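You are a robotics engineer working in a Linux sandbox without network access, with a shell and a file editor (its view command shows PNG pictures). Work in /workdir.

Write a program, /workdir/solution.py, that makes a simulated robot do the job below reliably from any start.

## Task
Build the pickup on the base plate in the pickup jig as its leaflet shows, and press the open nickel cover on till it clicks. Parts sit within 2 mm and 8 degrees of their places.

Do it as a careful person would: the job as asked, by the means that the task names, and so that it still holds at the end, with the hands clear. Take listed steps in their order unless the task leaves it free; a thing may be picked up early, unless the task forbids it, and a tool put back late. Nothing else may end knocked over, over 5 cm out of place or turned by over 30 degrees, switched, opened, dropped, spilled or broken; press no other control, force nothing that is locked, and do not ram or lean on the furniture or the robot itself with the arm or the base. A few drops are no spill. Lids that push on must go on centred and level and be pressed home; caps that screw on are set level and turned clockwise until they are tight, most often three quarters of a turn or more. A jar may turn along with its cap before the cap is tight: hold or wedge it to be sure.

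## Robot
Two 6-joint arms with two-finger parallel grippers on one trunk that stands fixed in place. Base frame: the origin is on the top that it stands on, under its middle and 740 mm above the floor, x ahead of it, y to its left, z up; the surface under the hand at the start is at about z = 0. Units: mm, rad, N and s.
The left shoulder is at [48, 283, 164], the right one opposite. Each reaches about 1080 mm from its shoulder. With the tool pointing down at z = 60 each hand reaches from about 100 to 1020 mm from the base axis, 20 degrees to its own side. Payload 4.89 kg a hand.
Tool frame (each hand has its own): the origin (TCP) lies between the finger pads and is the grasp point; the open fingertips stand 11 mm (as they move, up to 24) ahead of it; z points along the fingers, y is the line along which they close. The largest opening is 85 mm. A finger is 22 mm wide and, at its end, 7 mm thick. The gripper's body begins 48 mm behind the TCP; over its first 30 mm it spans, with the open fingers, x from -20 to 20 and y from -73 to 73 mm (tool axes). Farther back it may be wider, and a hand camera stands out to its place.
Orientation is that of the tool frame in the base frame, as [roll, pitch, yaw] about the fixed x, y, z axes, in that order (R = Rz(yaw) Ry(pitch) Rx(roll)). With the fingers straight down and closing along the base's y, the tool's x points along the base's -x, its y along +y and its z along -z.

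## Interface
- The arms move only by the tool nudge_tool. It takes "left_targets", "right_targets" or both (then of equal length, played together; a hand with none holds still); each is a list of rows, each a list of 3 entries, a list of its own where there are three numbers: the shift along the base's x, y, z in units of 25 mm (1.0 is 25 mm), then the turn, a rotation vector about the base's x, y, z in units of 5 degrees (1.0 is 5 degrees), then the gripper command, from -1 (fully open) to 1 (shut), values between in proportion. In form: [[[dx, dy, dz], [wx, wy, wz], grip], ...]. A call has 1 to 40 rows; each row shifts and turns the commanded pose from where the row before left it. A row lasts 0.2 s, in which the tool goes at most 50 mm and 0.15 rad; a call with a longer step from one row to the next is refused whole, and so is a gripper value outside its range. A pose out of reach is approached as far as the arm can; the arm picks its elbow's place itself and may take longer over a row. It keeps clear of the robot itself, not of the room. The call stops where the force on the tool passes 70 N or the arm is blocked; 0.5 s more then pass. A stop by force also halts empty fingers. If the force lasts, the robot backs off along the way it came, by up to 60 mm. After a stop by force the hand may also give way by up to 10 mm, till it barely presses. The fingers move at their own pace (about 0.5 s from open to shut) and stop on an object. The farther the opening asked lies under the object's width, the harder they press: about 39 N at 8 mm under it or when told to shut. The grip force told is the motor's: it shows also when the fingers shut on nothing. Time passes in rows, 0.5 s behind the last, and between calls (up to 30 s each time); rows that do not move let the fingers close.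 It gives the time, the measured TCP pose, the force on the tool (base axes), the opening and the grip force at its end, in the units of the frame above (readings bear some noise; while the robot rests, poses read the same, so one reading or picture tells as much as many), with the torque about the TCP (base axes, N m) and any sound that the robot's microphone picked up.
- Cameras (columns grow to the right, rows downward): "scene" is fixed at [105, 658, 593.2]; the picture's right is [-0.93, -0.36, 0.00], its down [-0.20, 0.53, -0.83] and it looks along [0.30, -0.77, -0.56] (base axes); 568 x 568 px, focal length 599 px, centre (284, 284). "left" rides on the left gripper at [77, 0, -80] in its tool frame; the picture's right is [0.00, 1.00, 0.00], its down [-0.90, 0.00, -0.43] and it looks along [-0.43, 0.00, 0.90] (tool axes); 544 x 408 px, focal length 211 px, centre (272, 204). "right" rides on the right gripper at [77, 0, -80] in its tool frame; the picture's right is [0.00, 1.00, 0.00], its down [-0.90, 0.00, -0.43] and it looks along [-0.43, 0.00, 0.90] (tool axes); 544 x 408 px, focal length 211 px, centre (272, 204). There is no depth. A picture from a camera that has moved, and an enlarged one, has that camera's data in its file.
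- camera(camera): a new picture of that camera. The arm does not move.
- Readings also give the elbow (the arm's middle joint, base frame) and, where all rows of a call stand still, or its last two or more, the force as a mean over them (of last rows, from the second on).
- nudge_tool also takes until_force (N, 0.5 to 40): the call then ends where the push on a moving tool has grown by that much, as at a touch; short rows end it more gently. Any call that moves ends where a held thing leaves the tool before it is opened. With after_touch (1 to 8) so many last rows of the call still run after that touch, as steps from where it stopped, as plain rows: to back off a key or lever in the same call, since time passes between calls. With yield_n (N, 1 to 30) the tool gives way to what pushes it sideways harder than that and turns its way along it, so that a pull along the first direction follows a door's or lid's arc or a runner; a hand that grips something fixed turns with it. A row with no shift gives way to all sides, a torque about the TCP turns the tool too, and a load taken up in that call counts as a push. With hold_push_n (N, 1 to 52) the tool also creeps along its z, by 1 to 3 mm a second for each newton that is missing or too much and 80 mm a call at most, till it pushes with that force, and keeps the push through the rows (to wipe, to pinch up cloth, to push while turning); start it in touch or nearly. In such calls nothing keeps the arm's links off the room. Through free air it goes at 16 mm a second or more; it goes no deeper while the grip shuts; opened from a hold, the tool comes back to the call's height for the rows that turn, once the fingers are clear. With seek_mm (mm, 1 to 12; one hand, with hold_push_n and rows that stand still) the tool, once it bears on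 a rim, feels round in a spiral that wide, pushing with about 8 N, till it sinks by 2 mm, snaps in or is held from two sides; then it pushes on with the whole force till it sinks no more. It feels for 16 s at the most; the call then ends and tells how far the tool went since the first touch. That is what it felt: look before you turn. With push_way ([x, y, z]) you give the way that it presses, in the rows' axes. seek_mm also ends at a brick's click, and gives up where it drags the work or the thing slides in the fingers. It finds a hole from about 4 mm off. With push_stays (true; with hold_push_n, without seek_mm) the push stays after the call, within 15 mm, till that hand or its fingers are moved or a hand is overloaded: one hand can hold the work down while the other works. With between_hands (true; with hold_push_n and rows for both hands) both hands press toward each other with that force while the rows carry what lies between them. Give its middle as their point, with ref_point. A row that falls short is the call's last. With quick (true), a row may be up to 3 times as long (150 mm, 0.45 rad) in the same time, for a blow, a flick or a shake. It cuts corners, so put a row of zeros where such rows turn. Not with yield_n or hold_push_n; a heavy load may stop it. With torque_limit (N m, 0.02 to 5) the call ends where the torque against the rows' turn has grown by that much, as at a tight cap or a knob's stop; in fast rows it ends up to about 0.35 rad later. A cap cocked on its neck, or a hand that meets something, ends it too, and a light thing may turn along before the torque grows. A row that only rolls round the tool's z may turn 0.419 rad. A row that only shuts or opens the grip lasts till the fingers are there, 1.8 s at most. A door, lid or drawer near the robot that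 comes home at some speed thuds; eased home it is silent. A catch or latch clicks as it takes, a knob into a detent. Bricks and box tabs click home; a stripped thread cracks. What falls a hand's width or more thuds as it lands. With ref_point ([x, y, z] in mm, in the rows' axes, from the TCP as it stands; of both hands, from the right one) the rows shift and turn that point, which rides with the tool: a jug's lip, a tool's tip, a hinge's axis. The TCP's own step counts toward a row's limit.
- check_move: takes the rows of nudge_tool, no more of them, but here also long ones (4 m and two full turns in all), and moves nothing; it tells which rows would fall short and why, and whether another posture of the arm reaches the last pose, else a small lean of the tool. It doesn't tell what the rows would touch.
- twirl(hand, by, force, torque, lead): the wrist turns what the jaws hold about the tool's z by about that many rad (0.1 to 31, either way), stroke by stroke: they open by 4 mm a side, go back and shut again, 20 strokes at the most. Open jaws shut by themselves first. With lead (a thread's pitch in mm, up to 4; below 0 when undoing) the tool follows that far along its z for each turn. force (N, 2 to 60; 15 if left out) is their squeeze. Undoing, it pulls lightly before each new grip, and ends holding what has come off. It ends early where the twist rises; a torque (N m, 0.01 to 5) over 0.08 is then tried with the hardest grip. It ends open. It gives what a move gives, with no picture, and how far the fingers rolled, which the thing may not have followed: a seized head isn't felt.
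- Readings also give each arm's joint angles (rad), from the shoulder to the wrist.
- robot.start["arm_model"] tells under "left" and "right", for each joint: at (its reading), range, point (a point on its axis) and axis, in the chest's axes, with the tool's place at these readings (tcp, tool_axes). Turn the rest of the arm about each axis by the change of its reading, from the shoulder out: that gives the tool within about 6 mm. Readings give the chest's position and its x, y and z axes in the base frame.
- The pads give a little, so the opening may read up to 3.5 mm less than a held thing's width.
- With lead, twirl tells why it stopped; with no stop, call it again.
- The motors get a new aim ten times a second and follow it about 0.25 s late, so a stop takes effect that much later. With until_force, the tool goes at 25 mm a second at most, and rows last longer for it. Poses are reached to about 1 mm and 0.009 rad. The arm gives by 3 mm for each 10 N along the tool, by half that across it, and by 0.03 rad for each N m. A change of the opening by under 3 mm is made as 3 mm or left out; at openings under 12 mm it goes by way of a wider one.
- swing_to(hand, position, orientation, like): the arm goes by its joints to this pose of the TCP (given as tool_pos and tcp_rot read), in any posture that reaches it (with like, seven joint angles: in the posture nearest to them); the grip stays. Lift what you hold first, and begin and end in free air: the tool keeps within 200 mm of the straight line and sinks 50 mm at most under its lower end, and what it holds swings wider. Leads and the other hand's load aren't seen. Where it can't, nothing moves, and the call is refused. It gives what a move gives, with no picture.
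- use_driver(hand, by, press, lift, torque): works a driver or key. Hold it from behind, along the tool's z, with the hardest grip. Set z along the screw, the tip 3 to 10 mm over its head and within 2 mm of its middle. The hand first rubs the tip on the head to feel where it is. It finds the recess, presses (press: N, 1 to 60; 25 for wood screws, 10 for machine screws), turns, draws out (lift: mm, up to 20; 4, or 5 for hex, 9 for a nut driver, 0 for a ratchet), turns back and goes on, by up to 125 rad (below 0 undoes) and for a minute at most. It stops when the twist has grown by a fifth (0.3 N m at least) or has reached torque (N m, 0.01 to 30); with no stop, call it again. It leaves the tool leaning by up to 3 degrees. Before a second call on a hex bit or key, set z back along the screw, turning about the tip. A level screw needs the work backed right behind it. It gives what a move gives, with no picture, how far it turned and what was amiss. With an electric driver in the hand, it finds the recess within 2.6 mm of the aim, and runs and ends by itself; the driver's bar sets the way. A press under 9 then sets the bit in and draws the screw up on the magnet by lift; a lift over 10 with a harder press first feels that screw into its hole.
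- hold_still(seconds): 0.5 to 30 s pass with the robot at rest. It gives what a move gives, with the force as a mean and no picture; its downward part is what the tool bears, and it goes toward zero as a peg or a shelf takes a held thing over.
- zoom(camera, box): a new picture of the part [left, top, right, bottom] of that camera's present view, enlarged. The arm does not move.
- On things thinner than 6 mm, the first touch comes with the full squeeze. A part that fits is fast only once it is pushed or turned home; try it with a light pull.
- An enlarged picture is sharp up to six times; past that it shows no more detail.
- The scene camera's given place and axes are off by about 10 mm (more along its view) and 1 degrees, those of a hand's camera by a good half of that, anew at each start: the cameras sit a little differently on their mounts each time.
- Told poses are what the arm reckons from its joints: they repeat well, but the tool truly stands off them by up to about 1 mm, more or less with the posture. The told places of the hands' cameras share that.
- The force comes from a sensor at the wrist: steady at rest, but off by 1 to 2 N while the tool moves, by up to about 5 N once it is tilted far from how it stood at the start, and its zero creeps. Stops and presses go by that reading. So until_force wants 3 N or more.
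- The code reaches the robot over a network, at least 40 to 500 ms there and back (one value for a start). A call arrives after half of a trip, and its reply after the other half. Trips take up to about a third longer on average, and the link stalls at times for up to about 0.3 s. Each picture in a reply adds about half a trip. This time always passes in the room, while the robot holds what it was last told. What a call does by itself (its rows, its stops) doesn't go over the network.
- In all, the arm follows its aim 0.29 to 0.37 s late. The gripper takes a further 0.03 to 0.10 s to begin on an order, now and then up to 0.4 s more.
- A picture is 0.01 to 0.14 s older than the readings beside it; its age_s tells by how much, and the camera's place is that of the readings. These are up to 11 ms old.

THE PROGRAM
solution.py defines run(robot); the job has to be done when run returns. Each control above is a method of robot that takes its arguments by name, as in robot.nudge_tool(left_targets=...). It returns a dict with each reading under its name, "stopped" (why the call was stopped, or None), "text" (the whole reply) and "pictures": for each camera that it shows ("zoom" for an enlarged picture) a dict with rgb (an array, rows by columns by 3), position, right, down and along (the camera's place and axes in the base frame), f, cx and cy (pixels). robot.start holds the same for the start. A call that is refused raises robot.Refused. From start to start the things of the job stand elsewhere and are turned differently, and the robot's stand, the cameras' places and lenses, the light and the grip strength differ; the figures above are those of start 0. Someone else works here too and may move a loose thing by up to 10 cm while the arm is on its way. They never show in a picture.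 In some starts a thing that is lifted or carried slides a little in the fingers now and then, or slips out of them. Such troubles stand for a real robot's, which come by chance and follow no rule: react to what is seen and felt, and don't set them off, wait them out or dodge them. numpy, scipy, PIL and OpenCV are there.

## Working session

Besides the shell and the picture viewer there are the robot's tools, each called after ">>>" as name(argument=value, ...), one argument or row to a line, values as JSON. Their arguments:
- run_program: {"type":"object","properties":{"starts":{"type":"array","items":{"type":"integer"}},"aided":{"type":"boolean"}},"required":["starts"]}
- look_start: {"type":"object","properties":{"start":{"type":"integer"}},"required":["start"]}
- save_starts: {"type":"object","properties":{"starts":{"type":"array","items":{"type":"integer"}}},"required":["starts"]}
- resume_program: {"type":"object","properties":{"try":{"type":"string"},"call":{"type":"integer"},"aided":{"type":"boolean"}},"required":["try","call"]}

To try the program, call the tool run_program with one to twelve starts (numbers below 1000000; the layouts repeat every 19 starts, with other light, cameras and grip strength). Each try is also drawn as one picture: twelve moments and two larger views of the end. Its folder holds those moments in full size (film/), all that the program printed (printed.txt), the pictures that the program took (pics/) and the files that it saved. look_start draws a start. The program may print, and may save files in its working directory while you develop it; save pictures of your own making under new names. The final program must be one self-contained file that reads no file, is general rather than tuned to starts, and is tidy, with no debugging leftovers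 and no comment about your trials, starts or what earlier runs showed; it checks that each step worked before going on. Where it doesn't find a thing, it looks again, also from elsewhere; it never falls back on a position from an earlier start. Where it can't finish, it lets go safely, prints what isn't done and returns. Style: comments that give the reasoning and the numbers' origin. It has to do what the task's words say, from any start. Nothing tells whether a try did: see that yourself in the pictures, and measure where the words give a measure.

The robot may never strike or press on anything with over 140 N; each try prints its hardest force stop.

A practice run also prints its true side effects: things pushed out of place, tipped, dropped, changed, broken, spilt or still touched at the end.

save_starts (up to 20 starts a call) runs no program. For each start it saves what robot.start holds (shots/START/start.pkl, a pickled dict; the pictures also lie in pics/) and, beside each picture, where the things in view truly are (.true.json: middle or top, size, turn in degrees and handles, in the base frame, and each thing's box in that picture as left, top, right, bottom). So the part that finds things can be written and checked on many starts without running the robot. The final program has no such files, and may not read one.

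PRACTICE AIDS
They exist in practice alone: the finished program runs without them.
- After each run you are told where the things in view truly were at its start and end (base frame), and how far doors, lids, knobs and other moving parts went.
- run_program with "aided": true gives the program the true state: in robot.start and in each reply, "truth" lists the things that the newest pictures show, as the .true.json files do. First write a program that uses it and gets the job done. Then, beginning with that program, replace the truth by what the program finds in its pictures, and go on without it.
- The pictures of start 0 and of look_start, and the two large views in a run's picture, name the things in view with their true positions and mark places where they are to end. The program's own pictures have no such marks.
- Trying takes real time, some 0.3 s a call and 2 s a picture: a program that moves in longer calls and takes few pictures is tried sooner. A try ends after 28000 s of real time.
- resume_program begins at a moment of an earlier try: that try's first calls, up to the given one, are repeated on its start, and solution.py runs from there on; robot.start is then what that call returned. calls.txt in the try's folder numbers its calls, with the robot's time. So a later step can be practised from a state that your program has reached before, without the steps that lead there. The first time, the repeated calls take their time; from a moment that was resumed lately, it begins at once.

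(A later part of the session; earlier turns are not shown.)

```bash
cd /workdir && ls && ls dev && wc -l dev/core.py dev/vis.py dev/job.py && python dev/sm.py 060 | head -120
```

```text
dev
pics
runs
shots
solution.py
start0
tools_ls.py
cal0.py
cal1.py
cal2.py
collect.py
core.py
core1.py
e_press.py
e_side.py
e_sp.py
e_t6.py
e_t7.py
e_t8.py
e_truth.py
e_truth2.py
e_truth3.py
e_truth4.py
e_truth5.py
final_candidate_1.py
job.py
job1.py
lg.sh
lib0.py
log.py
m0.npy
m2_0.npy
m2_1.npy
mech.py
mk.sh
mont.py
mounts.pkl
nl.py
nol.py
off.py
old
plot.py
pv.py
reconf.py
refing.py
rehold.py
res.py
res2.py
sm.py
sp.py
st.py
st10.py
st2.py
st3.py
st4.py
st5.py
st6.py
st7.py
st8.py
st9.py
t_ov.py
t_ov2.py
tr.py
vis.py
vis0.py
vis1.py
  219 dev/core.py
  268 dev/vis.py
  781 dev/job.py
 1268 total
060_start161:  || spacer(-12.6,0): 109 check_holdF; 109 park; 120 seatedF; || spacer(12.6,0): 175 check_holdF; 175 park; 186 seatedF; || cover: 552 X grasp 'cover is no longer there'); 552 X take 'cover is no longer there'); 558 seatedF; || : 603 END t=941  ;
060_start171:  || spacer(-12.6,0): 123 seatedF; || spacer(12.6,0): 191 seatedF; || : 597 END t=845  ;
060_start172:  || spacer(12.6,0): 159 seatedF; || blackcoil(9,0): 216 park; 228 seatedF; || slug(5): 432 park; 447 seatedF; || slug(25): 564 park; 569 X set_down 'part slipped out of fingers'); 578 seatedF; || cover: 633 check_holdF; 633 park; 644 seatedF; || : 687 END t=957  ;
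060_start173:  || spacer(12.6,0): 138 X put 'part slipped out of fingers'); 143 seatedF; 149 turn tipped spacer P(288.5 150.5 21.3 y-2.1 t0.7; 190 seatedF; 196 turn tipped spacer P(175.2 100.6 8.4 y88.1 t0.0; 217 seatedF; 238 check_holdF; 238 park; 249 seatedF; || : 623 END t=970  ;
060_start174:  || blackcoil(9,0): 175 X grasp 'black coil is no longer there'); 175 X take 'black coil is no longer there'); 181 seatedF; || : 545 END t=838  ;
060_start175:  || magnet: 78 check_holdF; 78 park; 89 seatedF; || spacer(12.6,0): 188 seatedF; || creamcoil(-9,0): 281 check_holdF; 281 park; 295 seatedF; 316 check_holdF; 316 park; 330 seatedF; 351 check_holdF; 351 park; 365 seatedF; || : 666 END t=903  ;
060_start176:  || magnet: 78 check_holdF; 78 park; 89 seatedF; || spacer(-12.6,0): 156 seatedF; || : 571 END t=792  ;
060_start177:  || : 547 END t=868  ;
060_start178:  || spacer(-12.6,0): 112 check_holdF; 112 park; 123 seatedF; || : 527 END t=722  ;
060_start179:  || slug(15): 394 turn tumbled slug P(373.2 1.7 6.4 y-2.2 t44.3; 438 seatedF; 444 turn tumbled slug P(187.4 7.9 3.0 y8.0 t0.0; 468 seatedF; || slug(25): 516 turn tumbled slug P(310.0 -21.5 3.0 y-2.8 t0.0; 560 seatedF; 566 turn tumbled slug P(186.8 9.4 3.0 y5.6 t0.0; 572 X grasp 'tumbled slug is no longer there'); 581 seatedF; 591 turn tumbled slug P(245.7 11.2 3.0 y3.7 t0.0; 645 seatedF; 651 turn tumbled slug P(177.6 -0.4 3.0 y3.5 t0.0; 675 seatedF; || : 754 END t=1194  ;
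060_start180:  || cover: 487 check_holdF; 487 park; 499 seatedF; || : 543 END t=821  ;
060_start181:  || blackcoil(9,0): 169 X grasp 'black coil is no longer there'); 169 X take 'black coil is no longer there'); 175 seatedF; || : 529 END t=772  ;
```

```bash
cd /workdir && cat dev/core.py
```

```text
"""Builds the pickup on the base plate in the pickup jig and clicks its cover on.

The leaflet's order is: bar magnet, a maple spacer on either side of it, black screw coil on the lead's side, cream
slug coil, six pole slugs, open nickel cover.

Pins, holes and cover leave less than 1 mm of play, while the cameras' given places are off by several millimetres.
So one arm does all the work, and first calibrates its hand camera on the base plate. Each part is then found by its
outline, measured again from close by, taken, measured in the fingers, lowered until it touches and checked in its
seat. A part that slips, slides or was moved is looked for anew, and set upright if it fell over.

Units are mm, N and degrees (rad in rotation vectors), in the robot's base frame. A part's frame lies in the middle of
its top face, with x across it, y along it and z up. The sizes of the parts were measured in close-up pictures.
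"""
from collections import Counter, namedtuple
from itertools import product

import cv2
import numpy as np
from scipy import ndimage
from scipy.optimize import least_squares
from scipy.spatial.transform import Rotation

UP = np.array([0.0, 0.0, 1.0])
# From the robot's description: the tool's axes with the fingers down, and the hand camera's place and axes (right,
# down, along, as columns) in the tool frame.
DOWN = np.diag([-1.0, 1.0, -1.0])
CAMERA_AT = np.array([77.0, 0.0, -80.0])
CAMERA_AXES = np.array([[0, -0.9023, -0.431], [1, 0, 0], [0, -0.431, 0.9023]])


class Stuck(Exception):
    """The job cannot go on."""


class Lost(Exception):
    """The part is not where it was thought to be, and has to be looked for again."""


# ---------------------------------------------------------------------------------------------------------------------
# Geometry

class Pose:
    """A place and axes (as columns), with the score of the picture match that gave them."""

    def __init__(self, pos, axes, score=0.0):
        self.pos, self.axes, self.score = np.array(pos, float), axes, float(score)

    def at(self, *offset):
        return self.pos + self.axes @ offset


def best(poses):
    return max(poses, key=lambda pose: pose.score)


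def turn(vector):
    return Rotation.from_rotvec(vector).as_matrix()


def turn_vector(matrix):
    return Rotation.from_matrix(matrix).as_rotvec()


def about_z(degrees):
    return turn(UP * np.radians(degrees))


def tool_axes(yaw, pitch=0.0, roll=0.0):
    """Fingers down, then leaned: a negative pitch turns about the closing line and lifts the camera's side."""
    return about_z(yaw) @ DOWN @ turn(np.radians([roll, -pitch, 0]))


def yaw_of(axes):
    """The turn about the vertical, read from the y axis, which a pitch leaves level."""
    return np.degrees(np.arctan2(-axes[0, 1], axes[1, 1]))


def wrap(degrees, period=360.0):
    return (degrees + period / 2) % period - period / 2


def flat_distance(a, b):
    return np.hypot(a[0] - b[0], a[1] - b[1])


def fingertip(opening):
    """How far the fingertips stand ahead of the TCP: on their 57 mm links they swing from 24 mm (shut) to 11 mm."""
    return 24.0 - 57 + np.sqrt(57 ** 2 - (opening / 2 - 5.5) ** 2)


# ---------------------------------------------------------------------------------------------------------------------
# Camera and arm

class View:
    """A picture with its camera. mount corrects the told camera pose: a shift and a turn, both in its own axes."""

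    def __init__(self, picture, mount=np.zeros(6)):
        self.rgb = np.asarray(picture["rgb"])
        self.f = picture["f"]
        self.centre = np.array([picture["cx"], picture["cy"]]) - 0.5  # array indices are the pixels' middles
        u, _, vt = np.linalg.svd(np.array([picture[k] for k in ("right", "down", "along")], float).T)
        self.told = np.array(picture["position"], float), u @ vt  # the nearest true rotation to the rounded axes
        # The root makes an edge in the shade count about as much as one in the light; the blur takes out the grain.
        self.image = cv2.GaussianBlur(np.sqrt(self.rgb.astype(np.float32) + 8), (0, 0), 0.7)
        self.set_mount(mount)

    def set_mount(self, mount):
        eye, axes = self.told
        self.eye, self.axes = eye + axes @ mount[:3], axes @ turn(mount[3:6])

    def project(self, points):
        q = (points - self.eye) @ self.axes
        return q[..., :2] / np.maximum(q[..., 2:], 1.0) * self.f + self.centre

    def shows(self, points):
        pixels = self.project(points)
        return ((pixels > 3) & (pixels < np.array(self.rgb.shape[1::-1]) - 4)).all(-1)


class Hand:
    """One arm with its gripper and camera, moved by absolute poses."""

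    def __init__(self, robot, side):
        self.robot, self.side = robot, side
        self.base = np.array(robot.start["arm_model"][side]["point"][0][:2], float)  # the first joint's upright axis
        self.lens = robot.start["pictures"][side]
        self.mount = np.zeros(6)
        self.grip, self.loaded = -1.0, False
        self.read(robot.start)
        self.aim, self.aim_axes = self.pos, self.axes  # the commanded pose, from which the rows count

    def read(self, reply):
        self.pos = np.array(reply[self.side + "_tool_pos"], float)
        self.axes = Rotation.from_euler("xyz", reply[self.side + "_tcp_rot"]).as_matrix()
        self.width = reply[self.side + "_gripper_width"]
        self.squeeze = reply[self.side + "_gripper_force"]
        self.stopped = reply.get("stopped") or ""
        self.heard = reply.get("heard") or ""

    def heading(self, pos):
        """The yaw at which the last joint is in the middle of its range. The wrist is offset by 133 mm (arm model)."""
        d = pos[:2] - self.base
        offset = np.arcsin(min(1.0, 133 / np.linalg.norm(d)))
        return np.degrees(np.arctan2(d[1], d[0]) + (offset if self.side == "left" else -offset))

    def keep_off(self, pos, distance):
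        """pos, pushed out to that distance from the arm's base: nearer than 270 mm the elbow is at its stop."""
        d = pos[:2] - self.base
        return np.r_[self.base + d * max(1.0, distance / np.linalg.norm(d)), pos[2]]

    def rows_to(self, start, start_axes, end, end_axes, step):
        """Rows of at most step mm, bent round the arm's base and turning the way that the last joint allows."""
        def unwound(pos, axes):
            return self.heading(pos) + wrap(yaw_of(axes) - self.heading(pos))

        spin = unwound(end, end_axes) - unwound(start, start_axes)
        lean = turn_vector(end_axes @ (about_z(spin) @ start_axes).T)
        radius = min(320.0, *(np.linalg.norm(p[:2] - self.base) for p in (start, end)))
        way = np.array([self.keep_off(p, radius) for p in np.linspace(start, end, 50)])
        along = np.r_[0, np.cumsum(np.linalg.norm(np.diff(way, axis=0), axis=1) + 1e-9)]
        angle = np.hypot(np.radians(spin), np.linalg.norm(lean))
        most = 0.135 * max(1.0, step / 35)  # a played row may turn 0.15 rad; those for check_move may be longer
        shares = np.linspace(0, 1, 1 + int(np.ceil(max(along[-1] / step, angle / most))))
        shifts = np.diff([np.interp(shares * along[-1], along, c) for c in way.T]).T
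        turns = [turn(lean * s) @ about_z(spin * s) for s in shares]
        return [[(shift / 25).tolist(), (np.degrees(turn_vector(b @ a.T)) / 5).tolist(), self.grip]
                for shift, a, b in zip(shifts, turns, turns[1:])]

    def play(self, rows, **options):
        """Plays the rows, 40 to a call, and one at rest behind them in which the arm or the fingers catch up."""
        rows = rows + [[[0, 0, 0], [0, 0, 0], self.grip]]
        for k in range(0, len(rows), 40):
            self.read(self.robot.nudge_tool(**{self.side + "_targets": rows[k:k + 40]}, **options))
            if self.stopped:
                break

    def move(self, pos, axes=None, step=35.0, **options):
        """Goes to the pose, and tells whether it got there."""
        pos = np.array(pos, float)
        axes = self.aim_axes if axes is None else axes
        self.play(self.rows_to(self.aim, self.aim_axes, pos, axes, step), **options)
        # The commanded pose is not told, and a stop resets it. The arm follows it in steps of about 1 mm and 0.009 rad,
        # so it lies within half a step of the measured pose; taking 0.8 of the gap keeps errors from adding up.
        self.aim = self.pos + 0.8 * np.clip(pos - self.pos, -0.55, 0.55)
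        self.aim_axes = turn(0.8 * np.clip(turn_vector(axes @ self.axes.T), -0.005, 0.005)) @ self.axes
        # Emptied fingers stop squeezing, or meet each other: the thinnest part is 4 mm wide.
        if self.loaded and (self.squeeze < 3 or self.width < 2 or "left the tool" in self.stopped):
            raise Lost("the part slipped out of the fingers")
        return not self.stopped and np.linalg.norm(pos - self.pos) < 3

    def reaches(self, *poses):
        starts = ((self.aim, self.aim_axes),) + poses
        rows = [row for a, b in zip(starts, poses) for row in self.rows_to(*a, *b, 80.0)]
        return "fall short" not in self.robot.check_move(**{self.side + "_targets": rows})["text"]

    def open_to(self, width):
        self.grip = float(np.clip(1 - width / 42.5, -1, 1))  # -1 is 85 mm, 1 is shut
        self.play([])

    def overlook(self, point, eye):
        """Brings the camera to eye with the fingers pointing at point, which then shows clear of them."""
        point = np.asarray(point, float)
        eye = self.keep_off(np.asarray(eye, float), 280.0)
        axes = turn(np.cross(-UP, (point - eye) / np.linalg.norm(point - eye))) @ DOWN
        self.move(eye - axes @ CAMERA_AT, axes)

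    def picture(self):
        return View(self.robot.camera(camera=self.side)["pictures"][self.side], self.mount)

    def look(self, point, span):
        """An enlarged picture, span mm wide, round the point. More than six times would show no more."""
        axes = self.axes @ CAMERA_AXES
        eye = self.pos + self.axes @ CAMERA_AT + axes @ self.mount[:3]
        q = (axes @ turn(self.mount[3:])).T @ (np.asarray(point) - eye)
        size = np.array(self.lens["rgb"].shape[1::-1], float)
        half = size * np.clip(span * self.lens["f"] / q[2] / size[0], 1 / 6, 1) / 2
        middle = np.clip(q[:2] / q[2] * self.lens["f"] + size / 2, half, size - half)
        reply = self.robot.zoom(camera=self.side, box=[*(middle - half), *(middle + half)])
        return View(reply["pictures"]["zoom"], self.mount)
```

```bash
cd /workdir && cat dev/vis.py
```

```text
# ---------------------------------------------------------------------------------------------------------------------
# What the things look like. Their metal mirrors the room, so they are told by their edges rather than their colour.
# A shape is an array with a row for each point on an edge: its place, then the edge's direction there.

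POLES = np.arange(-25.0, 26.0, 10.0)  # six poles along a coil, 10 mm apart
LYING = turn([np.pi / 2, 0, 0])


def line(a, b, count, trim=0.5):
    a, b = np.array(a, float), np.array(b, float)
    way = (b - a) / np.linalg.norm(b - a)
    return np.c_[np.linspace(a + trim * way, b - trim * way, count), np.tile(way, (count, 1))]


def arc(centre, radius, count, start=0.0, end=2 * np.pi):
    a = start + (np.arange(count) + 0.5) / count * (end - start)
    flat = np.zeros(count)
    return np.c_[np.c_[np.cos(a), np.sin(a), flat] * radius + centre, -np.sin(a), np.cos(a), flat]


def outline(a, b, radius, counts, z=0.0):
    """A rounded rectangle of half sizes a and b; counts are the points on an end, a side and a corner."""
    across, along, corner = counts
    edges = []
    for k, (i, j) in enumerate(((1, 1), (-1, 1), (-1, -1), (1, -1))):
        edges.append(arc([i * (a - radius), j * (b - radius), z], radius, corner, k * np.pi / 2, (k + 1) * np.pi / 2))
    for s in (1, -1):
        edges.append(line([s * a, -s * b, z], [s * a, s * b, z], along, radius + 0.6))
        edges.append(line([s * a, s * b, z], [-s * a, s * b, z], across, radius + 0.6))
    return np.vstack(edges)


def flanks(centre, radius, low, high, eye, count):
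    """The two sides of an upright cylinder as they show from eye."""
    way = np.array([eye[1] - centre[1], centre[0] - eye[0]])
    way *= radius / max(np.linalg.norm(way), 1e-9)
    return np.vstack([line([*(centre + way), low], [*(centre + way), high], count),
                      line([*(centre - way), high], [*(centre - way), low], count)])


def placed(edges, pos, axes):
    return np.c_[edges[:, :3] @ axes.T + pos, edges[:, 3:] @ axes.T]


def plate_edges(eye):
    """The base plate, 41.2 x 72.8 mm, and the four pins that take the coils."""
    pins = [flanks(np.array([a * 9.0, b * 30.5]), 1.17, 1.2, 9.3, eye, 10) for a in (-1, 1) for b in (-1, 1)]
    return np.vstack([outline(20.58, 36.38, 0.4, (20, 36, 0))] + pins)


def coil_edges(pole=0.0, lift=0.0):
    """A coil's flange, 17.7 x 68 mm, with its pin holes and, given their radius, its screw heads or slug holes."""
    poles = [arc([0, y, lift], pole, 14) for y in POLES if pole]
    pin_holes = [arc([0, y, 0], 1.56, 8) for y in (-30.5, 30.5)]
    return np.vstack([outline(8.86, 34.0, 8.2, (1, 20, 6))] + poles + pin_holes)


def tipped_coil_edges(eye):
    """A coil on its side: the upper rims of its two 1.4 mm flanges, and the winding's ends between them."""
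    rim = np.array([edge for edge in outline(8.86, 34.0, 8.2, (1, 10, 3)) if edge[0] > 1])
    flanges = [placed(rim, [u, 0, -8.86], turn([0, -np.pi / 2, 0])) for u in (-5.5, -4.1, 4.1, 5.5)]
    return np.vstack(flanges + [line([-4, v, -8.86], [4, v, -8.86], 12) for v in (-33.3, 33.3)])


def cover_edges(window):
    """The cover's rim, 41.3 x 73 mm, and its opening, which lies at the bottom when the cover is overturned."""
    return np.r_[outline(20.67, 36.5, 4.1, (14, 24, 3)), outline(15.67, 32.35, 2.0, (14, 24, 2), window)]


def slug_edges(eye):
    """A slug, 4.9 x 14 mm with 0.8 mm chamfers, about its middle: the ends and sides that show from eye."""
    near, side = np.copysign(1.0, eye[2]), np.arctan2(eye[1], eye[0])
    end_on = abs(eye[2]) / np.linalg.norm(eye)
    end = [arc([0, 0, 7 * near], 1.6, 14), arc([0, 0, 6.2 * near], 2.44, 14)]
    sides = [flanks(np.zeros(2), 2.44, -6.2, 6.2, eye, 12), arc([0, 0, -6.2 * near], 2.44, 8, side - 1.1, side + 1.1)]
    if end_on > 0.6:
        return np.vstack(end if end_on > 0.99 else end + sides)
    return np.vstack(sides + [arc([0, 0, 7 * near], 1.6, 6, side + 1.9, side + 4.4),
                              arc([0, 0, 6.2 * near], 2.44, 6, side - 1.0, side + 1.0),
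                              arc([0, 0, -7 * near], 1.6, 6, side - 1.2, side + 1.2)])


def standing_slug_edges(eye):
    return slug_edges(eye + 7 * UP) - [0, 0, 7, 0, 0, 0]


def finger_edges(eye):
    """The camera-side faces of both fingers, 22 mm wide and 20 mm open, from the middle between their tips."""
    edges = [line([11, s * y, 8], [11, s * y, 35], 14) for s in (-1, 1) for y in (11.6, 16.6)]
    return np.vstack(edges + [line([11, s * 11.6, z], [11, s * 16.6, z], 8) for s in (-1, 1) for z in (4.0, 37.5)])


# Each shape as a function of the camera's place in the thing's frame.
EDGES = {
    # The jig's board, 80 x 127 mm and 14 mm under the plate's top, with the plate in its middle.
    "jig": lambda eye: np.r_[outline(40.0, 63.5, 1.0, (14, 22, 0), -14.0), outline(20.58, 36.38, 0.4, (8, 14, 0))],
    "plate": plate_edges,
    "plate's free half": lambda eye: np.array([edge for edge in plate_edges(eye) if edge[0] < -2]),
    "fingers": finger_edges,
    "magnet": lambda eye: outline(6.25, 31.0, 0.2, (10, 20, 0)),
    "spacer": lambda eye: outline(4.04, 27.0, 0.2, (10, 20, 0)),
    "black coil": lambda eye: coil_edges(2.83, 0.4),
    "cream coil": lambda eye: coil_edges(2.68, 0.0),
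    "cover": lambda eye: cover_edges(0.0),
    "slug": standing_slug_edges,
    "held slug": lambda eye: np.array([edge for edge in standing_slug_edges(eye) if not -9 < edge[2] < 0]),
    "slug top": lambda eye: np.r_[arc([0, 0, 0], 1.6, 14), arc([0, 0, -0.8], 2.44, 14)],
    # The ways in which a fallen part can come to lie.
    "tumbled slug": lambda eye: placed(slug_edges(eye @ LYING), 0, LYING),
    "tipped magnet": lambda eye: outline(2.0, 31.0, 0.2, (8, 20, 0)),
    "tipped spacer": lambda eye: outline(2.0, 27.0, 0.2, (8, 20, 0)),
    "tipped coil": tipped_coil_edges,
    "tipped cover": lambda eye: outline(8.55, 35.7, 0.2, (12, 24, 0)),
    "overturned coil": lambda eye: coil_edges(),
    "overturned cover": lambda eye: cover_edges(-16.5),
}


# ---------------------------------------------------------------------------------------------------------------------
# Finding shapes in pictures: match searches coarsely, fit then settles on the edges to a fraction of a pixel.

def flatten(view, centre, half, cell):
    """The picture redrawn on a level grid round centre, as if seen from straight above: grid, image, what shows."""
    ticks = [np.arange(-n, n + 1) * cell for n in np.ceil(np.broadcast_to(half, 2) / cell).astype(int)]
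    grid = np.stack(np.meshgrid(*ticks, [0.0], indexing="ij"), -1)[:, :, 0] + centre
    pixels = view.project(grid).astype(np.float32)
    coarser = cell * view.f / max((centre - view.eye) @ view.axes[:, 2], 50.0)  # pixels to a cell; blur against alias
    image = cv2.GaussianBlur(view.image, (0, 0), 0.4 * coarser) if coarser > 1.4 else view.image
    flat = cv2.remap(image, pixels[..., 0], pixels[..., 1], cv2.INTER_LINEAR, borderMode=cv2.BORDER_REPLICATE)
    return grid, flat, view.shows(grid)


def directions(flat, faint=0.15):
    """Edge directions as doubled angles, so light on dark equals dark on light; of length 1 once well over faint."""
    gx, gy = cv2.Sobel(flat, -1, 0, 1, scale=1 / 8), cv2.Sobel(flat, -1, 1, 0, scale=1 / 8)
    field = np.dstack([(gx * gx - gy * gy).sum(2), (2 * gx * gy).sum(2)])
    return field / (np.linalg.norm(field, axis=2, keepdims=True) + np.float32(faint ** 2))


def match(views, kind, centre, half, turns, cell, count=1):
    """The count best poses within half of centre, at its height. The score is 1 where all edges run as the shape's."""
    centre = np.asarray(centre, float)
    rim = int(np.ceil((20 if "slug" in kind else 90 if kind == "jig" else 48) / cell))  # the shape's reach, in cells
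    scores = 0
    for view in views:
        grid, flat, shown = flatten(view, centre, np.add(half, rim * cell), cell)
        field = directions(flat) * shown[..., None]
        maps = []
        for axes in turns:
            # Points above or below the grid are cast onto it along their lines of sight.
            edges = placed(EDGES[kind](axes.T @ (view.eye - centre)), centre, axes)
            a, b = (view.eye + (p - view.eye) * (centre[2] - view.eye[2]) / (p[:, 2:] - view.eye[2]) - centre
                    for p in (edges[:, :3], edges[:, :3] + 0.05 * edges[:, 3:]))
            along = (b - a)[:, :2] @ [1, 1j]
            doubled = -(along / (np.abs(along) + 1e-12)) ** 2 / len(along)
            stamp = np.zeros((2 * rim + 1, 2 * rim + 1, 2), np.float32)
            cells = np.clip(np.round(a[:, :2] / cell).astype(int) + rim, 0, 2 * rim)
            np.add.at(stamp, tuple(cells.T), np.c_[doubled.real, doubled.imag])
            maps.append(cv2.matchTemplate(field, stamp, cv2.TM_CCORR))
        scores = scores + np.array(maps) / len(views)
    peaks, which = scores.max(0), scores.argmax(0)
    found = []
    for _ in range(count):
        i, j = np.unravel_index(peaks.argmax(), peaks.shape)
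        found.append(Pose(grid[i + rim, j + rim], turns[which[i, j]], peaks[i, j]))
        cv2.circle(peaks, (int(j), int(i)), int(10 / cell), -1.0, -1)  # within 10 mm it would be the same thing again
    return found


def nearest_edges(view, pixels, normals, reach):
    """For each pixel: how far along its normal the likeliest edge within reach lies, and a weight from 0 to 1."""
    steps = np.arange(-reach - 2, reach + 2.01, 0.5)
    along = np.c_[-normals[:, 1], normals[:, 0]]
    profile = 0
    for side in (-1.5, 0, 1.5):  # three cuts side by side average the grain out
        at = (pixels[:, None] + steps[:, None] * normals[:, None] + side * along[:, None]).astype(np.float32)
        profile = profile + cv2.remap(view.image, at[..., 0], at[..., 1], cv2.INTER_LINEAR,
                                      borderMode=cv2.BORDER_REPLICATE) / 3
    slope, steps = np.linalg.norm(profile[:, 2:] - profile[:, :-2], axis=2), steps[1:-1]
    middle = slope[:, 1:-1]
    peaks = (middle >= slope[:, :-2]) & (middle > slope[:, 2:])
    merit = peaks * np.sqrt(middle) * np.exp(-0.5 * (steps[1:-1] / reach) ** 2)  # strong and near
    chosen, rows = merit.argmax(1) + 1, np.arange(len(pixels))
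    a, b, c = (slope[rows, chosen + k] for k in (-1, 0, 1))
    offsets = steps[chosen] + 0.25 * (a - c) / np.minimum(a - 2 * b + c, -1e-6)  # the top of a parabola through them
    return offsets, np.clip((b - 0.12) / 0.3, 0, 1) * (merit.max(1) > 0)  # grain alone gives slopes of about 0.1


def adjust(model, spread, views, reaches):
    """The x with which the edges model(x, view) lie on those of the pictures, and the share that lies within a pixel.

    spread is how far each entry of x is expected to be off (0 holds it). There is a round for each of the reaches.
    """
    spread = np.array(spread, float)
    free = np.flatnonzero(spread)
    x = np.zeros(len(spread))
    for reach in reaches:
        slopes, offsets, weights = [], [], []
        for view in views:
            edges = model(x, view)
            pixels = view.project(edges[:, :3])
            along = view.project(edges[:, :3] + 0.05 * edges[:, 3:]) - pixels
            normals = np.c_[along[:, 1], -along[:, 0]] / (np.linalg.norm(along, axis=1, keepdims=True) + 1e-12)
            shown = view.shows(edges[:, :3])
            offset, weight = nearest_edges(view, pixels, normals, reach)
            nudged = [view.project(model(x + 1e-3 * spread * (np.arange(len(x)) == i), view)[:, :3]) for i in free]
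            slopes.append((1e3 * ((np.array(nudged) - pixels) * normals).sum(2)).T[shown])
            offsets.append(offset[shown])
            weights.append(weight[shown])
        slopes, offsets, weights = np.vstack(slopes), np.concatenate(offsets), np.concatenate(weights)
        step = np.zeros(len(free))
        for _ in range(8):  # reweighted least squares: the edges of shadows and reflections drop out
            w = weights / (1 + ((offsets - slopes @ step) / max(0.5, reach / 4)) ** 2) ** 2
            step = np.linalg.solve((slopes.T * w) @ slopes + np.eye(len(free)),
                                   (slopes.T * w) @ offsets - x[free] / spread[free])
        x[free] += step * spread[free]
    agree = (np.abs(offsets - slopes @ step) < 1.0) * weights
    return x, agree.sum() / max(len(agree), 20)


def fit(views, kind, pose, spread, reaches=(5, 3, 2, 2)):
    """Refines a pose. spread: its expected errors along the base's axes (mm), then about its own (rad)."""
    shapes = {view: EDGES[kind](pose.axes.T @ (view.eye - pose.pos)) for view in views}

    def moved(x):
        return pose.pos + x[:3], pose.axes @ turn(x[3:])

    x, quality = adjust(lambda x, view: placed(shapes[view], *moved(x)), spread, views, reaches)
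    return Pose(*moved(x), quality)


def triangulate(views, kind, pose):
    """The pose where the lines of sight of two views pass each other.

    The told arm poses are off by up to 1 mm, so the lines miss; the second camera is shifted to make them meet.
    """
    alone = [best(fit([view], kind, Pose(pose.at(u, v, 0), pose.axes), [1, 1, 0, 0, 0, 0.03], (3, 2, 2))
                  for u in (0, -1, 1) for v in (0, -1, 1)) for view in views]
    rays = [(view.eye - part.pos) / (view.eye - part.pos)[2] for view, part in zip(views, alone)]
    apart, parallax = alone[1].pos - alone[0].pos, rays[0] - rays[1]
    higher = apart @ parallax / (parallax @ parallax + 1e-3)
    views[1].eye = views[1].eye - (apart - higher * parallax)
    return Pose(alone[0].pos + higher * rays[0], alone[0].axes)


def glints(view, centre, half):
    """Spots under 7 mm across that stand out in blue, as steel does on wood: from afar a slug has hardly an outline."""
    grid, flat, shown = flatten(view, centre, half, 0.5)
    blue = ndimage.gaussian_filter(flat[..., 2], 1.5)
    shine = blue / ndimage.grey_opening(blue, 15)
    return grid[shown & (shine > 1.12) & (shine == ndimage.maximum_filter(shine, 21))]


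def colours(view, points):
    pixels = view.project(np.asarray(points, float)).astype(np.float32)[None]
    return cv2.remap(view.image, pixels[..., 0], pixels[..., 1], cv2.INTER_LINEAR,
                     borderMode=cv2.BORDER_REPLICATE)[0] ** 2 - 8


def colour(view, points):
    return np.median(colours(view, points), axis=0)


def blueness(rgb):
    """Blue over red. Only ratios of it are used, since the cameras' colour casts differ."""
    return (rgb[..., 2] + 5) / (rgb[..., 0] + 5)
```

```bash
cd /workdir && sed -n 1,400p dev/job.py
```

```text
# ---------------------------------------------------------------------------------------------------------------------
# The parts and their order

# height: of the part's frame over what it lies on. depth: how far under its top the fingertips go; on the 4 mm bars
# that is a little more than their height, because the tips' corners are rounded.
Size = namedtuple("Size", "half_width half_length height depth")
SIZES = {
    "magnet": Size(6.25, 31.0, 4.0, 4.4),
    "spacer": Size(4.0, 27.0, 4.0, 4.4),
    "black coil": Size(8.87, 34.0, 11.0, 8.8),
    "cream coil": Size(8.87, 34.0, 11.0, 8.8),
    "cover": Size(20.67, 36.5, 17.1, 12.0),
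    "slug": Size(2.44, 2.44, 14.0, 5.0),
    "tumbled slug": Size(2.44, 7.0, 2.44, 5.4),
    "tipped magnet": Size(2.0, 31.0, 12.5, 8.0),
    "tipped spacer": Size(2.0, 27.0, 8.0, 7.0),
    "tipped coil": Size(5.5, 34.0, 17.7, 14.0),
    "tipped cover": Size(8.55, 36.5, 41.3, 18.0),
    "overturned coil": Size(8.87, 34.0, 11.0, 8.8),
    "overturned cover": Size(20.67, 36.5, 17.1, 12.0),
}
# What to look for when a part is not found upright.
FALLEN = {
    "magnet": ("tipped magnet",),
    "spacer": ("tipped spacer",),
    "black coil": ("tipped coil", "overturned coil"),
    "cream coil": ("tipped coil", "overturned coil"),
    "cover": ("overturned cover", "tipped cover"),
    "slug": ("tumbled slug",),
}

# place: in the frame of the base plate, whose x points to the lead; for slugs in that of the cream coil.
# entry: how far over its place the part first can meet something (a pin's tip, a hole's rim, a coil's flange).
# hides: the steps that cannot be checked once this part is on.
Step = namedtuple("Step", "kind place entry hides")
MAGNET = Step("magnet", (0, 0, 4), 3, ())
SPACERS = tuple(Step("spacer", (u, 0, 4), 11, ()) for u in (-12.6, 12.6))
LOOSE = (MAGNET, *SPACERS)  # nothing guides these into their places
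BLACK_COIL = Step("black coil", (9, 0, 15), 7, LOOSE)
CREAM_COIL = Step("cream coil", (-9, 0, 15), 7, SPACERS[:1])
SLUGS = tuple(Step("slug", (0, v, 3), 11, ()) for v in POLES.tolist())
COVER = Step("cover", (0, 0, 18.5), 17, SLUGS)
STEPS = (*LOOSE, BLACK_COIL, CREAM_COIL, *SLUGS, COVER)

PLATE_TOP = 26.0  # over the bench, with the plate in the jig
RACK_TOP = 14.0  # the rack on which magnet and spacers are laid out
# The told pose and the camera's mount may each be off by 1 mm, and both errors turn with the wrist. So after half a
# turn a thing shows up to 4 mm elsewhere; with the plate's play in the jig, that is how far round it is looked for.
STRAY = 5.5
TRAVEL = 95.0  # at this height of the TCP a held part clears the finished pickup (44 mm) by about 20 mm

# Yaw, pitch and roll of the tool, then the TCP's distance beyond and back from the plate's middle. Turns about all
# three axes and two distances are what tells an error of the camera's place from one of its direction.
CALIBRATION_POSES = ((0, 0, 0, 0, 130), (0, 0, 0, 70, 55), (0, 0, 0, 0, 55), (0, -25, 0, 0, 60), (0, 0, 22, 20, 60),
                     (0, 0, -22, 20, 60), (-90, 0, 0, 20, 55), (90, 0, 0, 20, 55), (180, 0, 0, 20, 55))
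# Each new survey of the bench looks from elsewhere, so that glare and shade move; the last two also reach further out.
SURVEY_SHIFTS = ((0, 0, 0), (-30, 50, 0), (-50, -50, 0), (-80, 120, 0), (-80, -120, 0))
# A fallen part may lie with an end, or a wide one with a side, on the jig's 12 mm board: up to 0.25 rad.
SLANTS = ((0, 0, 0), (0.12, 0, 0), (-0.12, 0, 0), (0.24, 0, 0), (-0.24, 0, 0))
ROLLS = ((0, 0.25, 0), (0, -0.25, 0))
# The chamfers catch a part from about 0.8 mm off. One that missed twice is aimed about that far to each side in turn.
AIMS = ((0, 0, 0), (0, 0, 0), (0.7, 0, 0), (-0.7, 0, 0), (0, 0.7, 0), (0, -0.7, 0))

# A part as found, with the picture from above; flat tells that it lies level on the bench, rack or plate.
Sighting = namedtuple("Sighting", "kind pose view flat")


def turns_near(axes, span, step):
    return [about_z(a) @ axes for a in np.arange(-span, span + 0.01, step)]


def turns_of(kind, yaw=0.0, span=88, step=4):
    """The turns to search. Half a turn changes no part; a tumbled slug may also lean on something by about 45 deg."""
    if kind == "tumbled slug":
        leans = [about_z(yaw) @ turn([tilt, 0, 0]) for tilt in (-0.8, 0, 0.8)]
        return [axes for lean in leans for axes in turns_near(lean, span, 2 * step)]
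    return [np.eye(3)] if kind == "slug" else turns_near(about_z(yaw), span, step)


def top_over_frame(kind, part):
    """A tumbled slug's frame lies in its middle; that of all else in its top."""
    return np.abs(part.axes[2, 1:]) @ [7, 2.44] if kind == "tumbled slug" else 0.0


class Grip:
    """A way to take a part.

    twist: the tool's yaw against the part; at 0 the fingers close on its ends, at 90 on its sides.
    offset: how far from the pads' middle, toward the camera, the part comes to lie.
    doubt: by how much the part's height may be off.
    usual: the part can be built in from this grip. After any other it is first set down in the open.
    """

    def __init__(self, kind, twist, pitch, offset, depth, doubt=0.0, usual=False):
        self.kind, self.twist, self.pitch, self.offset = kind, twist, pitch, offset
        self.depth, self.doubt, self.usual = depth, doubt, usual
        self.width = 2 * (SIZES[kind].half_width if twist % 180 else SIZES[kind].half_length)
        self.opening = min(85, self.width + 9)

    def pose(self, part):
        """The tool's pose, reckoned from the lower corner of the 22 mm wide fingertips."""
        yaw = yaw_of(part.axes) + self.twist
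        edge = 11 if self.pitch > 0 else -11
        corner = part.pos + tool_axes(yaw)[:, 0] * (edge - self.offset)
        corner[2] += top_over_frame(self.kind, part) - self.depth
        axes = tool_axes(yaw, self.pitch)
        return corner - axes @ [edge, 0, fingertip(self.width - 1)], axes

    def footprint(self, part):
        """The cells under the open fingers, with 2 mm to spare, in a map of 0.8 mm cells and 64 mm round the part."""
        u, v = np.meshgrid(np.arange(-13.0, 13.1, 0.5), np.arange(-1.0, 12.1, 0.5) + self.opening / 2)
        feet = np.vstack([np.c_[u.ravel() - self.offset, s * v.ravel()] for s in (-1, 1)])
        feet = feet @ tool_axes(yaw_of(part.axes) + self.twist)[:2, :2].T
        return tuple(np.round(feet / 0.8 + 80).astype(int).T)


# ---------------------------------------------------------------------------------------------------------------------
# The job. A score is the share of a shape's edges that a picture bears out: about 0.7 or more where the thing is
# there, and 0.4 or less on a bare seat or bench. The thresholds lie between.

class Job:
    def __init__(self, robot):
        self.hands = [Hand(robot, side) for side in ("left", "right")]
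        self.hand = None  # the one that works
        self.plate = self.coil = None  # the poses of the base plate and, once it is on, the cream coil
        self.held = None  # the held part's pose in the tool frame
        self.bench = self.wood = None  # the bench's height and colour
        self.last_seen = None  # where the hand last had, or expected, the part in work
        self.missed = []  # kind, place and the tool's yaw, for things that did not show when the hand came for them
        self.yard = None  # the spot and yaw at which fallen parts are turned over
        self.to_do, self.insertions = list(STEPS), Counter()
        self.tiles, self.guesses, self.surveys = [], {}, 0  # the pictures of the bench, and what they suggest

    # Setting up

    def set_up(self):
        """Picks the arm that has the jig nearest the middle of its reach (270 to 915 mm), and calibrates it."""
        self.plate = self.find_jig()
        self.hand, idle = sorted(self.hands, key=lambda hand: abs(flat_distance(self.plate.pos, hand.base) - 580)
                                 + 40 * (hand.side == "right"))
        side = np.sign(idle.base[1])
        if not idle.move([-190, side * 850, 400], tool_axes(side * 90)):  # swung back, its elbow is out of the way too
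            raise Stuck("the idle arm did not get out of the way")
        if not any(self.calibrate() and self.tie_to_fingers() for _ in range(3)):
            raise Stuck("the hand camera could not be calibrated")
        self.bench = self.plate.pos[2] - PLATE_TOP

    def find_jig(self):
        """Looks with both hands, from up to three places. The plate's red lead confirms the jig and tells its turn."""
        for x, y in ((330, 200), (400, 480), (450, 120)):
            seen = []
            for hand in self.hands:
                hand.move(hand.keep_off(np.array([x, np.sign(hand.base[1]) * y, 400]), 330), DOWN)
            for hand in self.hands:
                found = match([hand.picture()], "jig", [400, hand.pos[1], PLATE_TOP], [260, 480], turns_of("jig"), 2, 2)
                seen += [(guess, hand) for guess in found]
            for guess, hand in sorted(seen, key=lambda item: -item[0].score):
                view = hand.look(guess.pos, 345)
                jig = match([view], "jig", guess.pos, 30, turns_near(guess.axes, 6, 2), 1.0)[0]
                for half_turn in (0, 180):
                    jig.axes = jig.axes @ about_z(half_turn)
                    # The lead leaves the plate at one corner, and covers about a quarter of this patch.
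                    lead = colours(view, [jig.at(u, v, -5) for u in range(22, 36) for v in range(-66, -36, 2)])
                    if jig.score > 0.55 and np.mean(lead[:, 0] > 2 * lead[:, 1]) > 0.1:
                        return jig
        raise Stuck("the pickup jig was not found")

    def calibrate(self):
        """Finds the camera's mount and the plate's pose together, as those that explain views from all round."""
        hand = self.hand
        hand.open_to(85)
        hand.overlook(self.plate.pos, [*self.plate.pos[:2], 340])
        view = hand.look(self.plate.pos, 345)
        start = match([view], "jig", self.plate.pos, 45, turns_near(self.plate.axes, 4, 1), 1.0)[0]
        corners = outline(20.58, 36.38, 0.4, (2, 2, 0))
        # The unknowns: the mount's shift and turn (spread as the robot's description gives it), the plate's shift, yaw.
        spread = np.array([5, 5, 5, 0.015, 0.015, 0.015, 20, 20, 5, 0.05])
        views, sightings, x = [], [], np.zeros(10)

        def plate(x):
            return start.pos + x[6:9], turn(UP * x[9]) @ start.axes

        def misses(x):
            shape = placed(corners, *plate(x))[:, :3]
            for view in views:
                view.set_mount(x[:6])
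            pixels = [(view.project(shape) - sighting).ravel() for view, sighting in zip(views, sightings)]
            return np.r_[np.concatenate(pixels) / 3, x / spread]  # a coarse match is good to about 3 pixels

        def model(dx, view):
            view.set_mount((x + dx)[:6])
            pos, axes = plate(x + dx)
            return placed(plate_edges(axes.T @ (view.eye - pos)), pos, axes)

        # Each view's coarse match improves the estimate with which the next one is aimed.
        for yaw, pitch, roll, beyond, back in CALIBRATION_POSES:
            pos, axes = plate(x)
            tool = tool_axes(yaw, pitch, roll)
            station = pos + about_z(yaw) @ [beyond, 0, 0] - back * tool[:, 2]
            if abs(wrap(yaw - hand.heading(pos))) > 160 or not self.go(station, tool):  # the last joint ends at 165
                continue
            view = hand.look(pos, 130)
            found = best(match([view], "plate", pos + UP * dz, 24, turns_near(axes, 2, 1), 0.4)[0]
                         for dz in range(-9, 10, 3))
            if found.score > 0.45:
                views.append(view)
                sightings.append(view.project(placed(corners, found.pos, found.axes)[:, :3]))
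                x = least_squares(misses, x, loss="soft_l1", x_scale=spread).x
                hand.mount = x[:6]
        if len(views) < 6:
            return False
        dx, score = adjust(model, spread, views, (5, 3, 2, 2))
        hand.mount, self.plate = (x + dx)[:6], Pose(*plate(x + dx), score)
        return score > 0.55

    def tie_to_fingers(self):
        """The told tool pose is off by up to 1 mm, so the mount is shifted until the fingers show where they belong."""
        hand = self.hand
        self.travel(self.plate.pos + [20, 0, 0], DOWN)
        hand.open_to(20)
        axes = hand.axes @ np.diag([1.0, -1.0, -1.0])
        tips = Pose(hand.pos + hand.axes[:, 2] * fingertip(hand.width), axes)
        view = hand.look(tips.at(11, 0, 18), 80)
        seen = best(fit([view], "fingers", Pose(tips.at(x, y, 0), axes), [1, 1, 0, 0, 0, 0], (8, 5, 3))
                    for x in np.arange(-3.6, 4, 1.2) for y in np.arange(-3.6, 4, 1.2))
        if seen.score < 0.4:
            return False
        hand.mount[:3] -= (seen.pos - tips.pos) @ hand.axes @ CAMERA_AXES
        self.plate.pos -= seen.pos - tips.pos
        return True

    # Moving about

    def go(self, pos, axes):
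        return self.hand.reaches((pos, axes)) and self.hand.move(pos, axes)

    def rise(self):
        if self.hand.pos[2] < TRAVEL - 10:
            self.hand.move([*self.hand.aim[:2], TRAVEL], step=15)

    def travel(self, pos, axes):
        self.rise()
        return self.go(np.r_[pos[:2], TRAVEL], axes)

    def can_reach(self, pos, axes):
        return self.hand.reaches((np.r_[pos[:2], TRAVEL], axes), (pos, axes))

    def lower(self, pos, force=4.0, step=4.0):
        """Goes down until the tool touches (under 3 N the sensor is not sure), and tells how much height was left."""
        self.hand.move(pos, step=step, until_force=force)
        return self.hand.pos[2] - pos[2]

    # Finding parts

    def overlook(self, point, eye, span):
        """A picture of point from eye; but the hand stays short of the leaflet, which stands 210 mm beyond the jig."""
        self.rise()
        self.hand.overlook(point, np.minimum(eye, [self.plate.pos[0] + 130, np.inf, np.inf]))
        return self.hand.look(point, span)

    def tile(self, point, share):
        """A picture of the bench round point. The hand goes that share of the way from the jig, and leans for more."""
        point = np.r_[point[:2], self.bench]
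        return point, self.overlook(point, np.r_[(self.plate.pos + share * (point - self.plate.pos))[:2], 360], 345)

    def survey(self, shift=SURVEY_SHIFTS[0]):
        """Nine overlapping tiles round the jig."""
        self.tiles = [self.tile(self.plate.pos + [x, way * y, 0] + shift, 0.6)
                      for x, way in ((130, 1), (-20, -1), (-170, 1)) for y in (-240, 0, 240)]
        self.wood = np.median([view.rgb[::8, ::8] for _, view in self.tiles], axis=(0, 1, 2))
        self.guesses, self.surveys = {}, self.surveys + 1

    def on_paper(self, view, point, kind):
        """The leaflet draws the parts at about their true size; but there they have white round them, not wood."""
        def white(edges, least):
            return np.mean(blueness(colours(view, edges[:, :3])) > least * blueness(self.wood))

        if white(arc(point, SIZES[kind].half_length + 12, 36), 1.3) > 0.5:
            return True
        # Near the leaflet's foot half of that ring is wood. There the margin tells: a band on the jig's side of the
        # drawing, longer than any part, and less blue where the hand shades it.
        bands = (line(point - [x, 80, 0], point - [x, -80, 0], 33) for x in range(0, 43, 3))
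        return point[0] > self.plate.pos[0] + 150 and any(white(band, 1.2) > 0.6 for band in bands)

    def shiny(self, view, part, kind):
        """Whether the brighter part of a supposed slug is steel: lighter in blue than its surroundings, and grey."""
        length = SIZES[kind].half_length - 1
        seen = colours(view, [part.at(u, v, 0) for u in (-1, 0, 1) for v in np.linspace(-length, length, 7)])
        lit = seen[np.argsort(seen[:, 2])[-4]]
        around = np.percentile(colours(view, arc(part.pos, 10, 24)[:, :3])[:, 2], 30)
        return lit[2] > 1.1 * around and blueness(lit) > 1.2 * blueness(self.wood)

    def candidates(self, kind, tiles, reach):
        """Where the tiles may show such a part, the likeliest first, each with the place from which it was seen."""
        small = "slug" in kind
        half = np.minimum([125, 175] if small else [110, 150], reach)  # a tile shows 260 x 345 mm
        found = []
        for point, view in tiles:
            centre = point + UP * SIZES[kind].height
            if small:
                seen = [match([view], kind, spot, SIZES[kind].half_length, turns_of(kind), 0.5)[0]
                        for spot in glints(view, centre, half) if not self.on_paper(view, spot, kind)]
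                seen = [part for part in seen if part.score > 0.45 and self.shiny(view, part, kind)]
            else:
                seen = [part for floor in (0, RACK_TOP, 30)  # on the bench, on the rack or board, on the pickup
                        for part in match([view], kind, centre + UP * floor, half, turns_of(kind), 1.0, 3)]
                seen = [part for part in seen if part.score > 0.6 and not self.on_paper(view, part.pos, kind)]
            found += [(part, view.eye) for part in seen]
        distinct = []
        for part, eye in sorted(found, key=lambda item: -item[0].score):
            if all(flat_distance(part.pos, other.pos) > (6 if small else 14) for other, _ in distinct):
                distinct.append((part, eye))
        return distinct[:(24 if small else 6) if len(tiles) > 1 else 4]

    def confirm(self, kind, guess, eye):
        """Looks at a candidate from above and from 100 mm aside, which also gives its height. None if it is false."""
        small = "slug" in kind
        aside = about_z(60 + 30 * (self.surveys % 3)) @ np.r_[guess.pos[:2] - self.hand.base, 0]
        aside *= np.copysign(100, aside @ (self.plate.pos - guess.pos)) / np.linalg.norm(aside)
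        above = np.r_[guess.pos[:2], 260]
        views = [self.overlook(guess.pos, above + shift, 110 if small else 170) for shift in (0, aside)]
        turns = turns_of(kind, yaw_of(guess.axes), 16 if small else 4, 2)
        if not small:
            leans = SLANTS + (ROLLS if SIZES[kind].half_width > 8 else ())
            turns = [axes @ turn(lean) for axes in turns for lean in leans]
        # The part lies on the line of sight on which it was first seen, at most as high as on top of the pickup.
        heights = self.bench + SIZES[kind].height + np.arange(0, 43, 2 if small else 3.5)
        ray, cell = (guess.pos - eye) / (guess.pos - eye)[2], 0.35 if small else 0.6
        found = best(match(views, kind, eye + ray * (z - eye[2]), 7, turns, cell)[0] for z in heights)
        turning = {"slug": [0, 0, 0], "tumbled slug": [0.3, 0, 0.2]}.get(kind, [0.1, 0.1, 0.05])
        part = fit(views, kind, triangulate(views, kind, found), [1, 1, 2] + turning)
        clear = part.score > 0.62 or found.score > 0.9  # a soft lens lowers the fit's score, but hardly the match's
        if not clear or not self.looks_like(kind, part, views) or self.built_in(kind, part):
            return None
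        # Where it rests on the bench, the rack or the plate, their known height is surer than that from two views.
        level = np.eye(3) if kind == "slug" else about_z(yaw_of(part.axes))
        for floor in (0, RACK_TOP, PLATE_TOP) if kind in ("magnet", "spacer") else (0,):
            top = self.bench + floor + SIZES[kind].height
            if abs(part.pos[2] - top) < 3 and part.axes[2, 2] > 0.98:
                part = fit(views[:1], kind, Pose([*part.pos[:2], top], level), [1, 1, 0, 0, 0, turning[2]], (3, 2))
                return Sighting(kind, part, views[0], True)
        return Sighting(kind, part, views[0], False)

    def looks_like(self, kind, part, views):
        """Tells the part from other things of much the same outline."""
        def paint(offsets):
            return colour(views[0], [part.at(u, v + w, 0) for v in POLES for u, w in offsets])

        middle = paint([(-1, -1), (-1, 1), (1, -1), (1, 1)])
        if "slug" in kind:
            return self.shiny(views[0], part, kind)
        if kind in ("cover", "overturned cover"):
            other = "overturned cover" if kind == "cover" else "cover"
            return part.score > fit(views, other, part, [0.3, 0.3, 0.5, 0, 0, 0], (3, 2)).score
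        if kind == "tipped cover":  # a plain rectangle, which stray edges bear out more easily than other shapes
            return part.score > 0.75
        if kind == "overturned coil":  # its underside shows no poles, which are half of an upright coil's edges
            return match(views, "cream coil", part.pos, 1, [part.axes], 0.3)[0].score < 0.68
        if kind == "tipped coil":  # the copper winding
            return middle[0] > 1.45 * middle[1]
        if "coil" in kind:  # dark holes in a cream flange, or bright screws in a black one
            return (middle.sum() < 0.75 * paint([(-5.5, 0), (5.5, 0)]).sum()) == (kind == "cream coil")
        if "spacer" in kind:  # maple is lighter than the bench
            return middle.sum() > 0.9 * self.wood.sum()
        return blueness(middle) > 1.25 * blueness(self.wood)  # the magnet is grey

    def built_in(self, kind, part):
        """Whether this is a part that already sits in the pickup. The reaches are under half a step to a neighbour."""
        small = "slug" in kind
        reach = [3, 3, 10] if small else [7.5, 7.5, 3.5]
        done = [step for step in STEPS if step not in self.to_do and (step in SLUGS) == small]
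        return any(np.linalg.norm((part.pos - self.seat(step).pos) / reach) < 1 for step in done)

    def searches(self):
        """Where to look, in turn: tiles, how far round their middles, and by kind their candidates not yet tried."""
        if self.last_seen is not None:  # close by first, so that the work goes on with a part just set down
            tile = self.tile(self.last_seen, 0.9)
            yield [tile], 40, {}
            yield [tile], np.inf, {}
        yield self.tiles, np.inf, self.guesses
        for shift in SURVEY_SHIFTS:
            self.survey(shift)
            yield self.tiles, np.inf, self.guesses

    def find(self, kind):
        """A part of that kind, upright or fallen. Each search tries its clear candidates before the doubtful ones.

        A thing that twice was not there when the hand came is passed over until a new survey has shown nothing else.
        """
        surveys = self.surveys
        for tiles, reach, guesses in self.searches():
            for least, lie in product((0.7, 0.0), (kind, *FALLEN[kind])):
                if lie not in guesses:
                    guesses[lie] = self.candidates(lie, tiles, reach)
                while guesses[lie] and guesses[lie][0][0].score > least:
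                    seen = self.confirm(lie, *guesses[lie].pop(0))
                    if seen and (len(self.misses(seen)) < 2 or self.surveys > surveys + 1):
                        return seen
```

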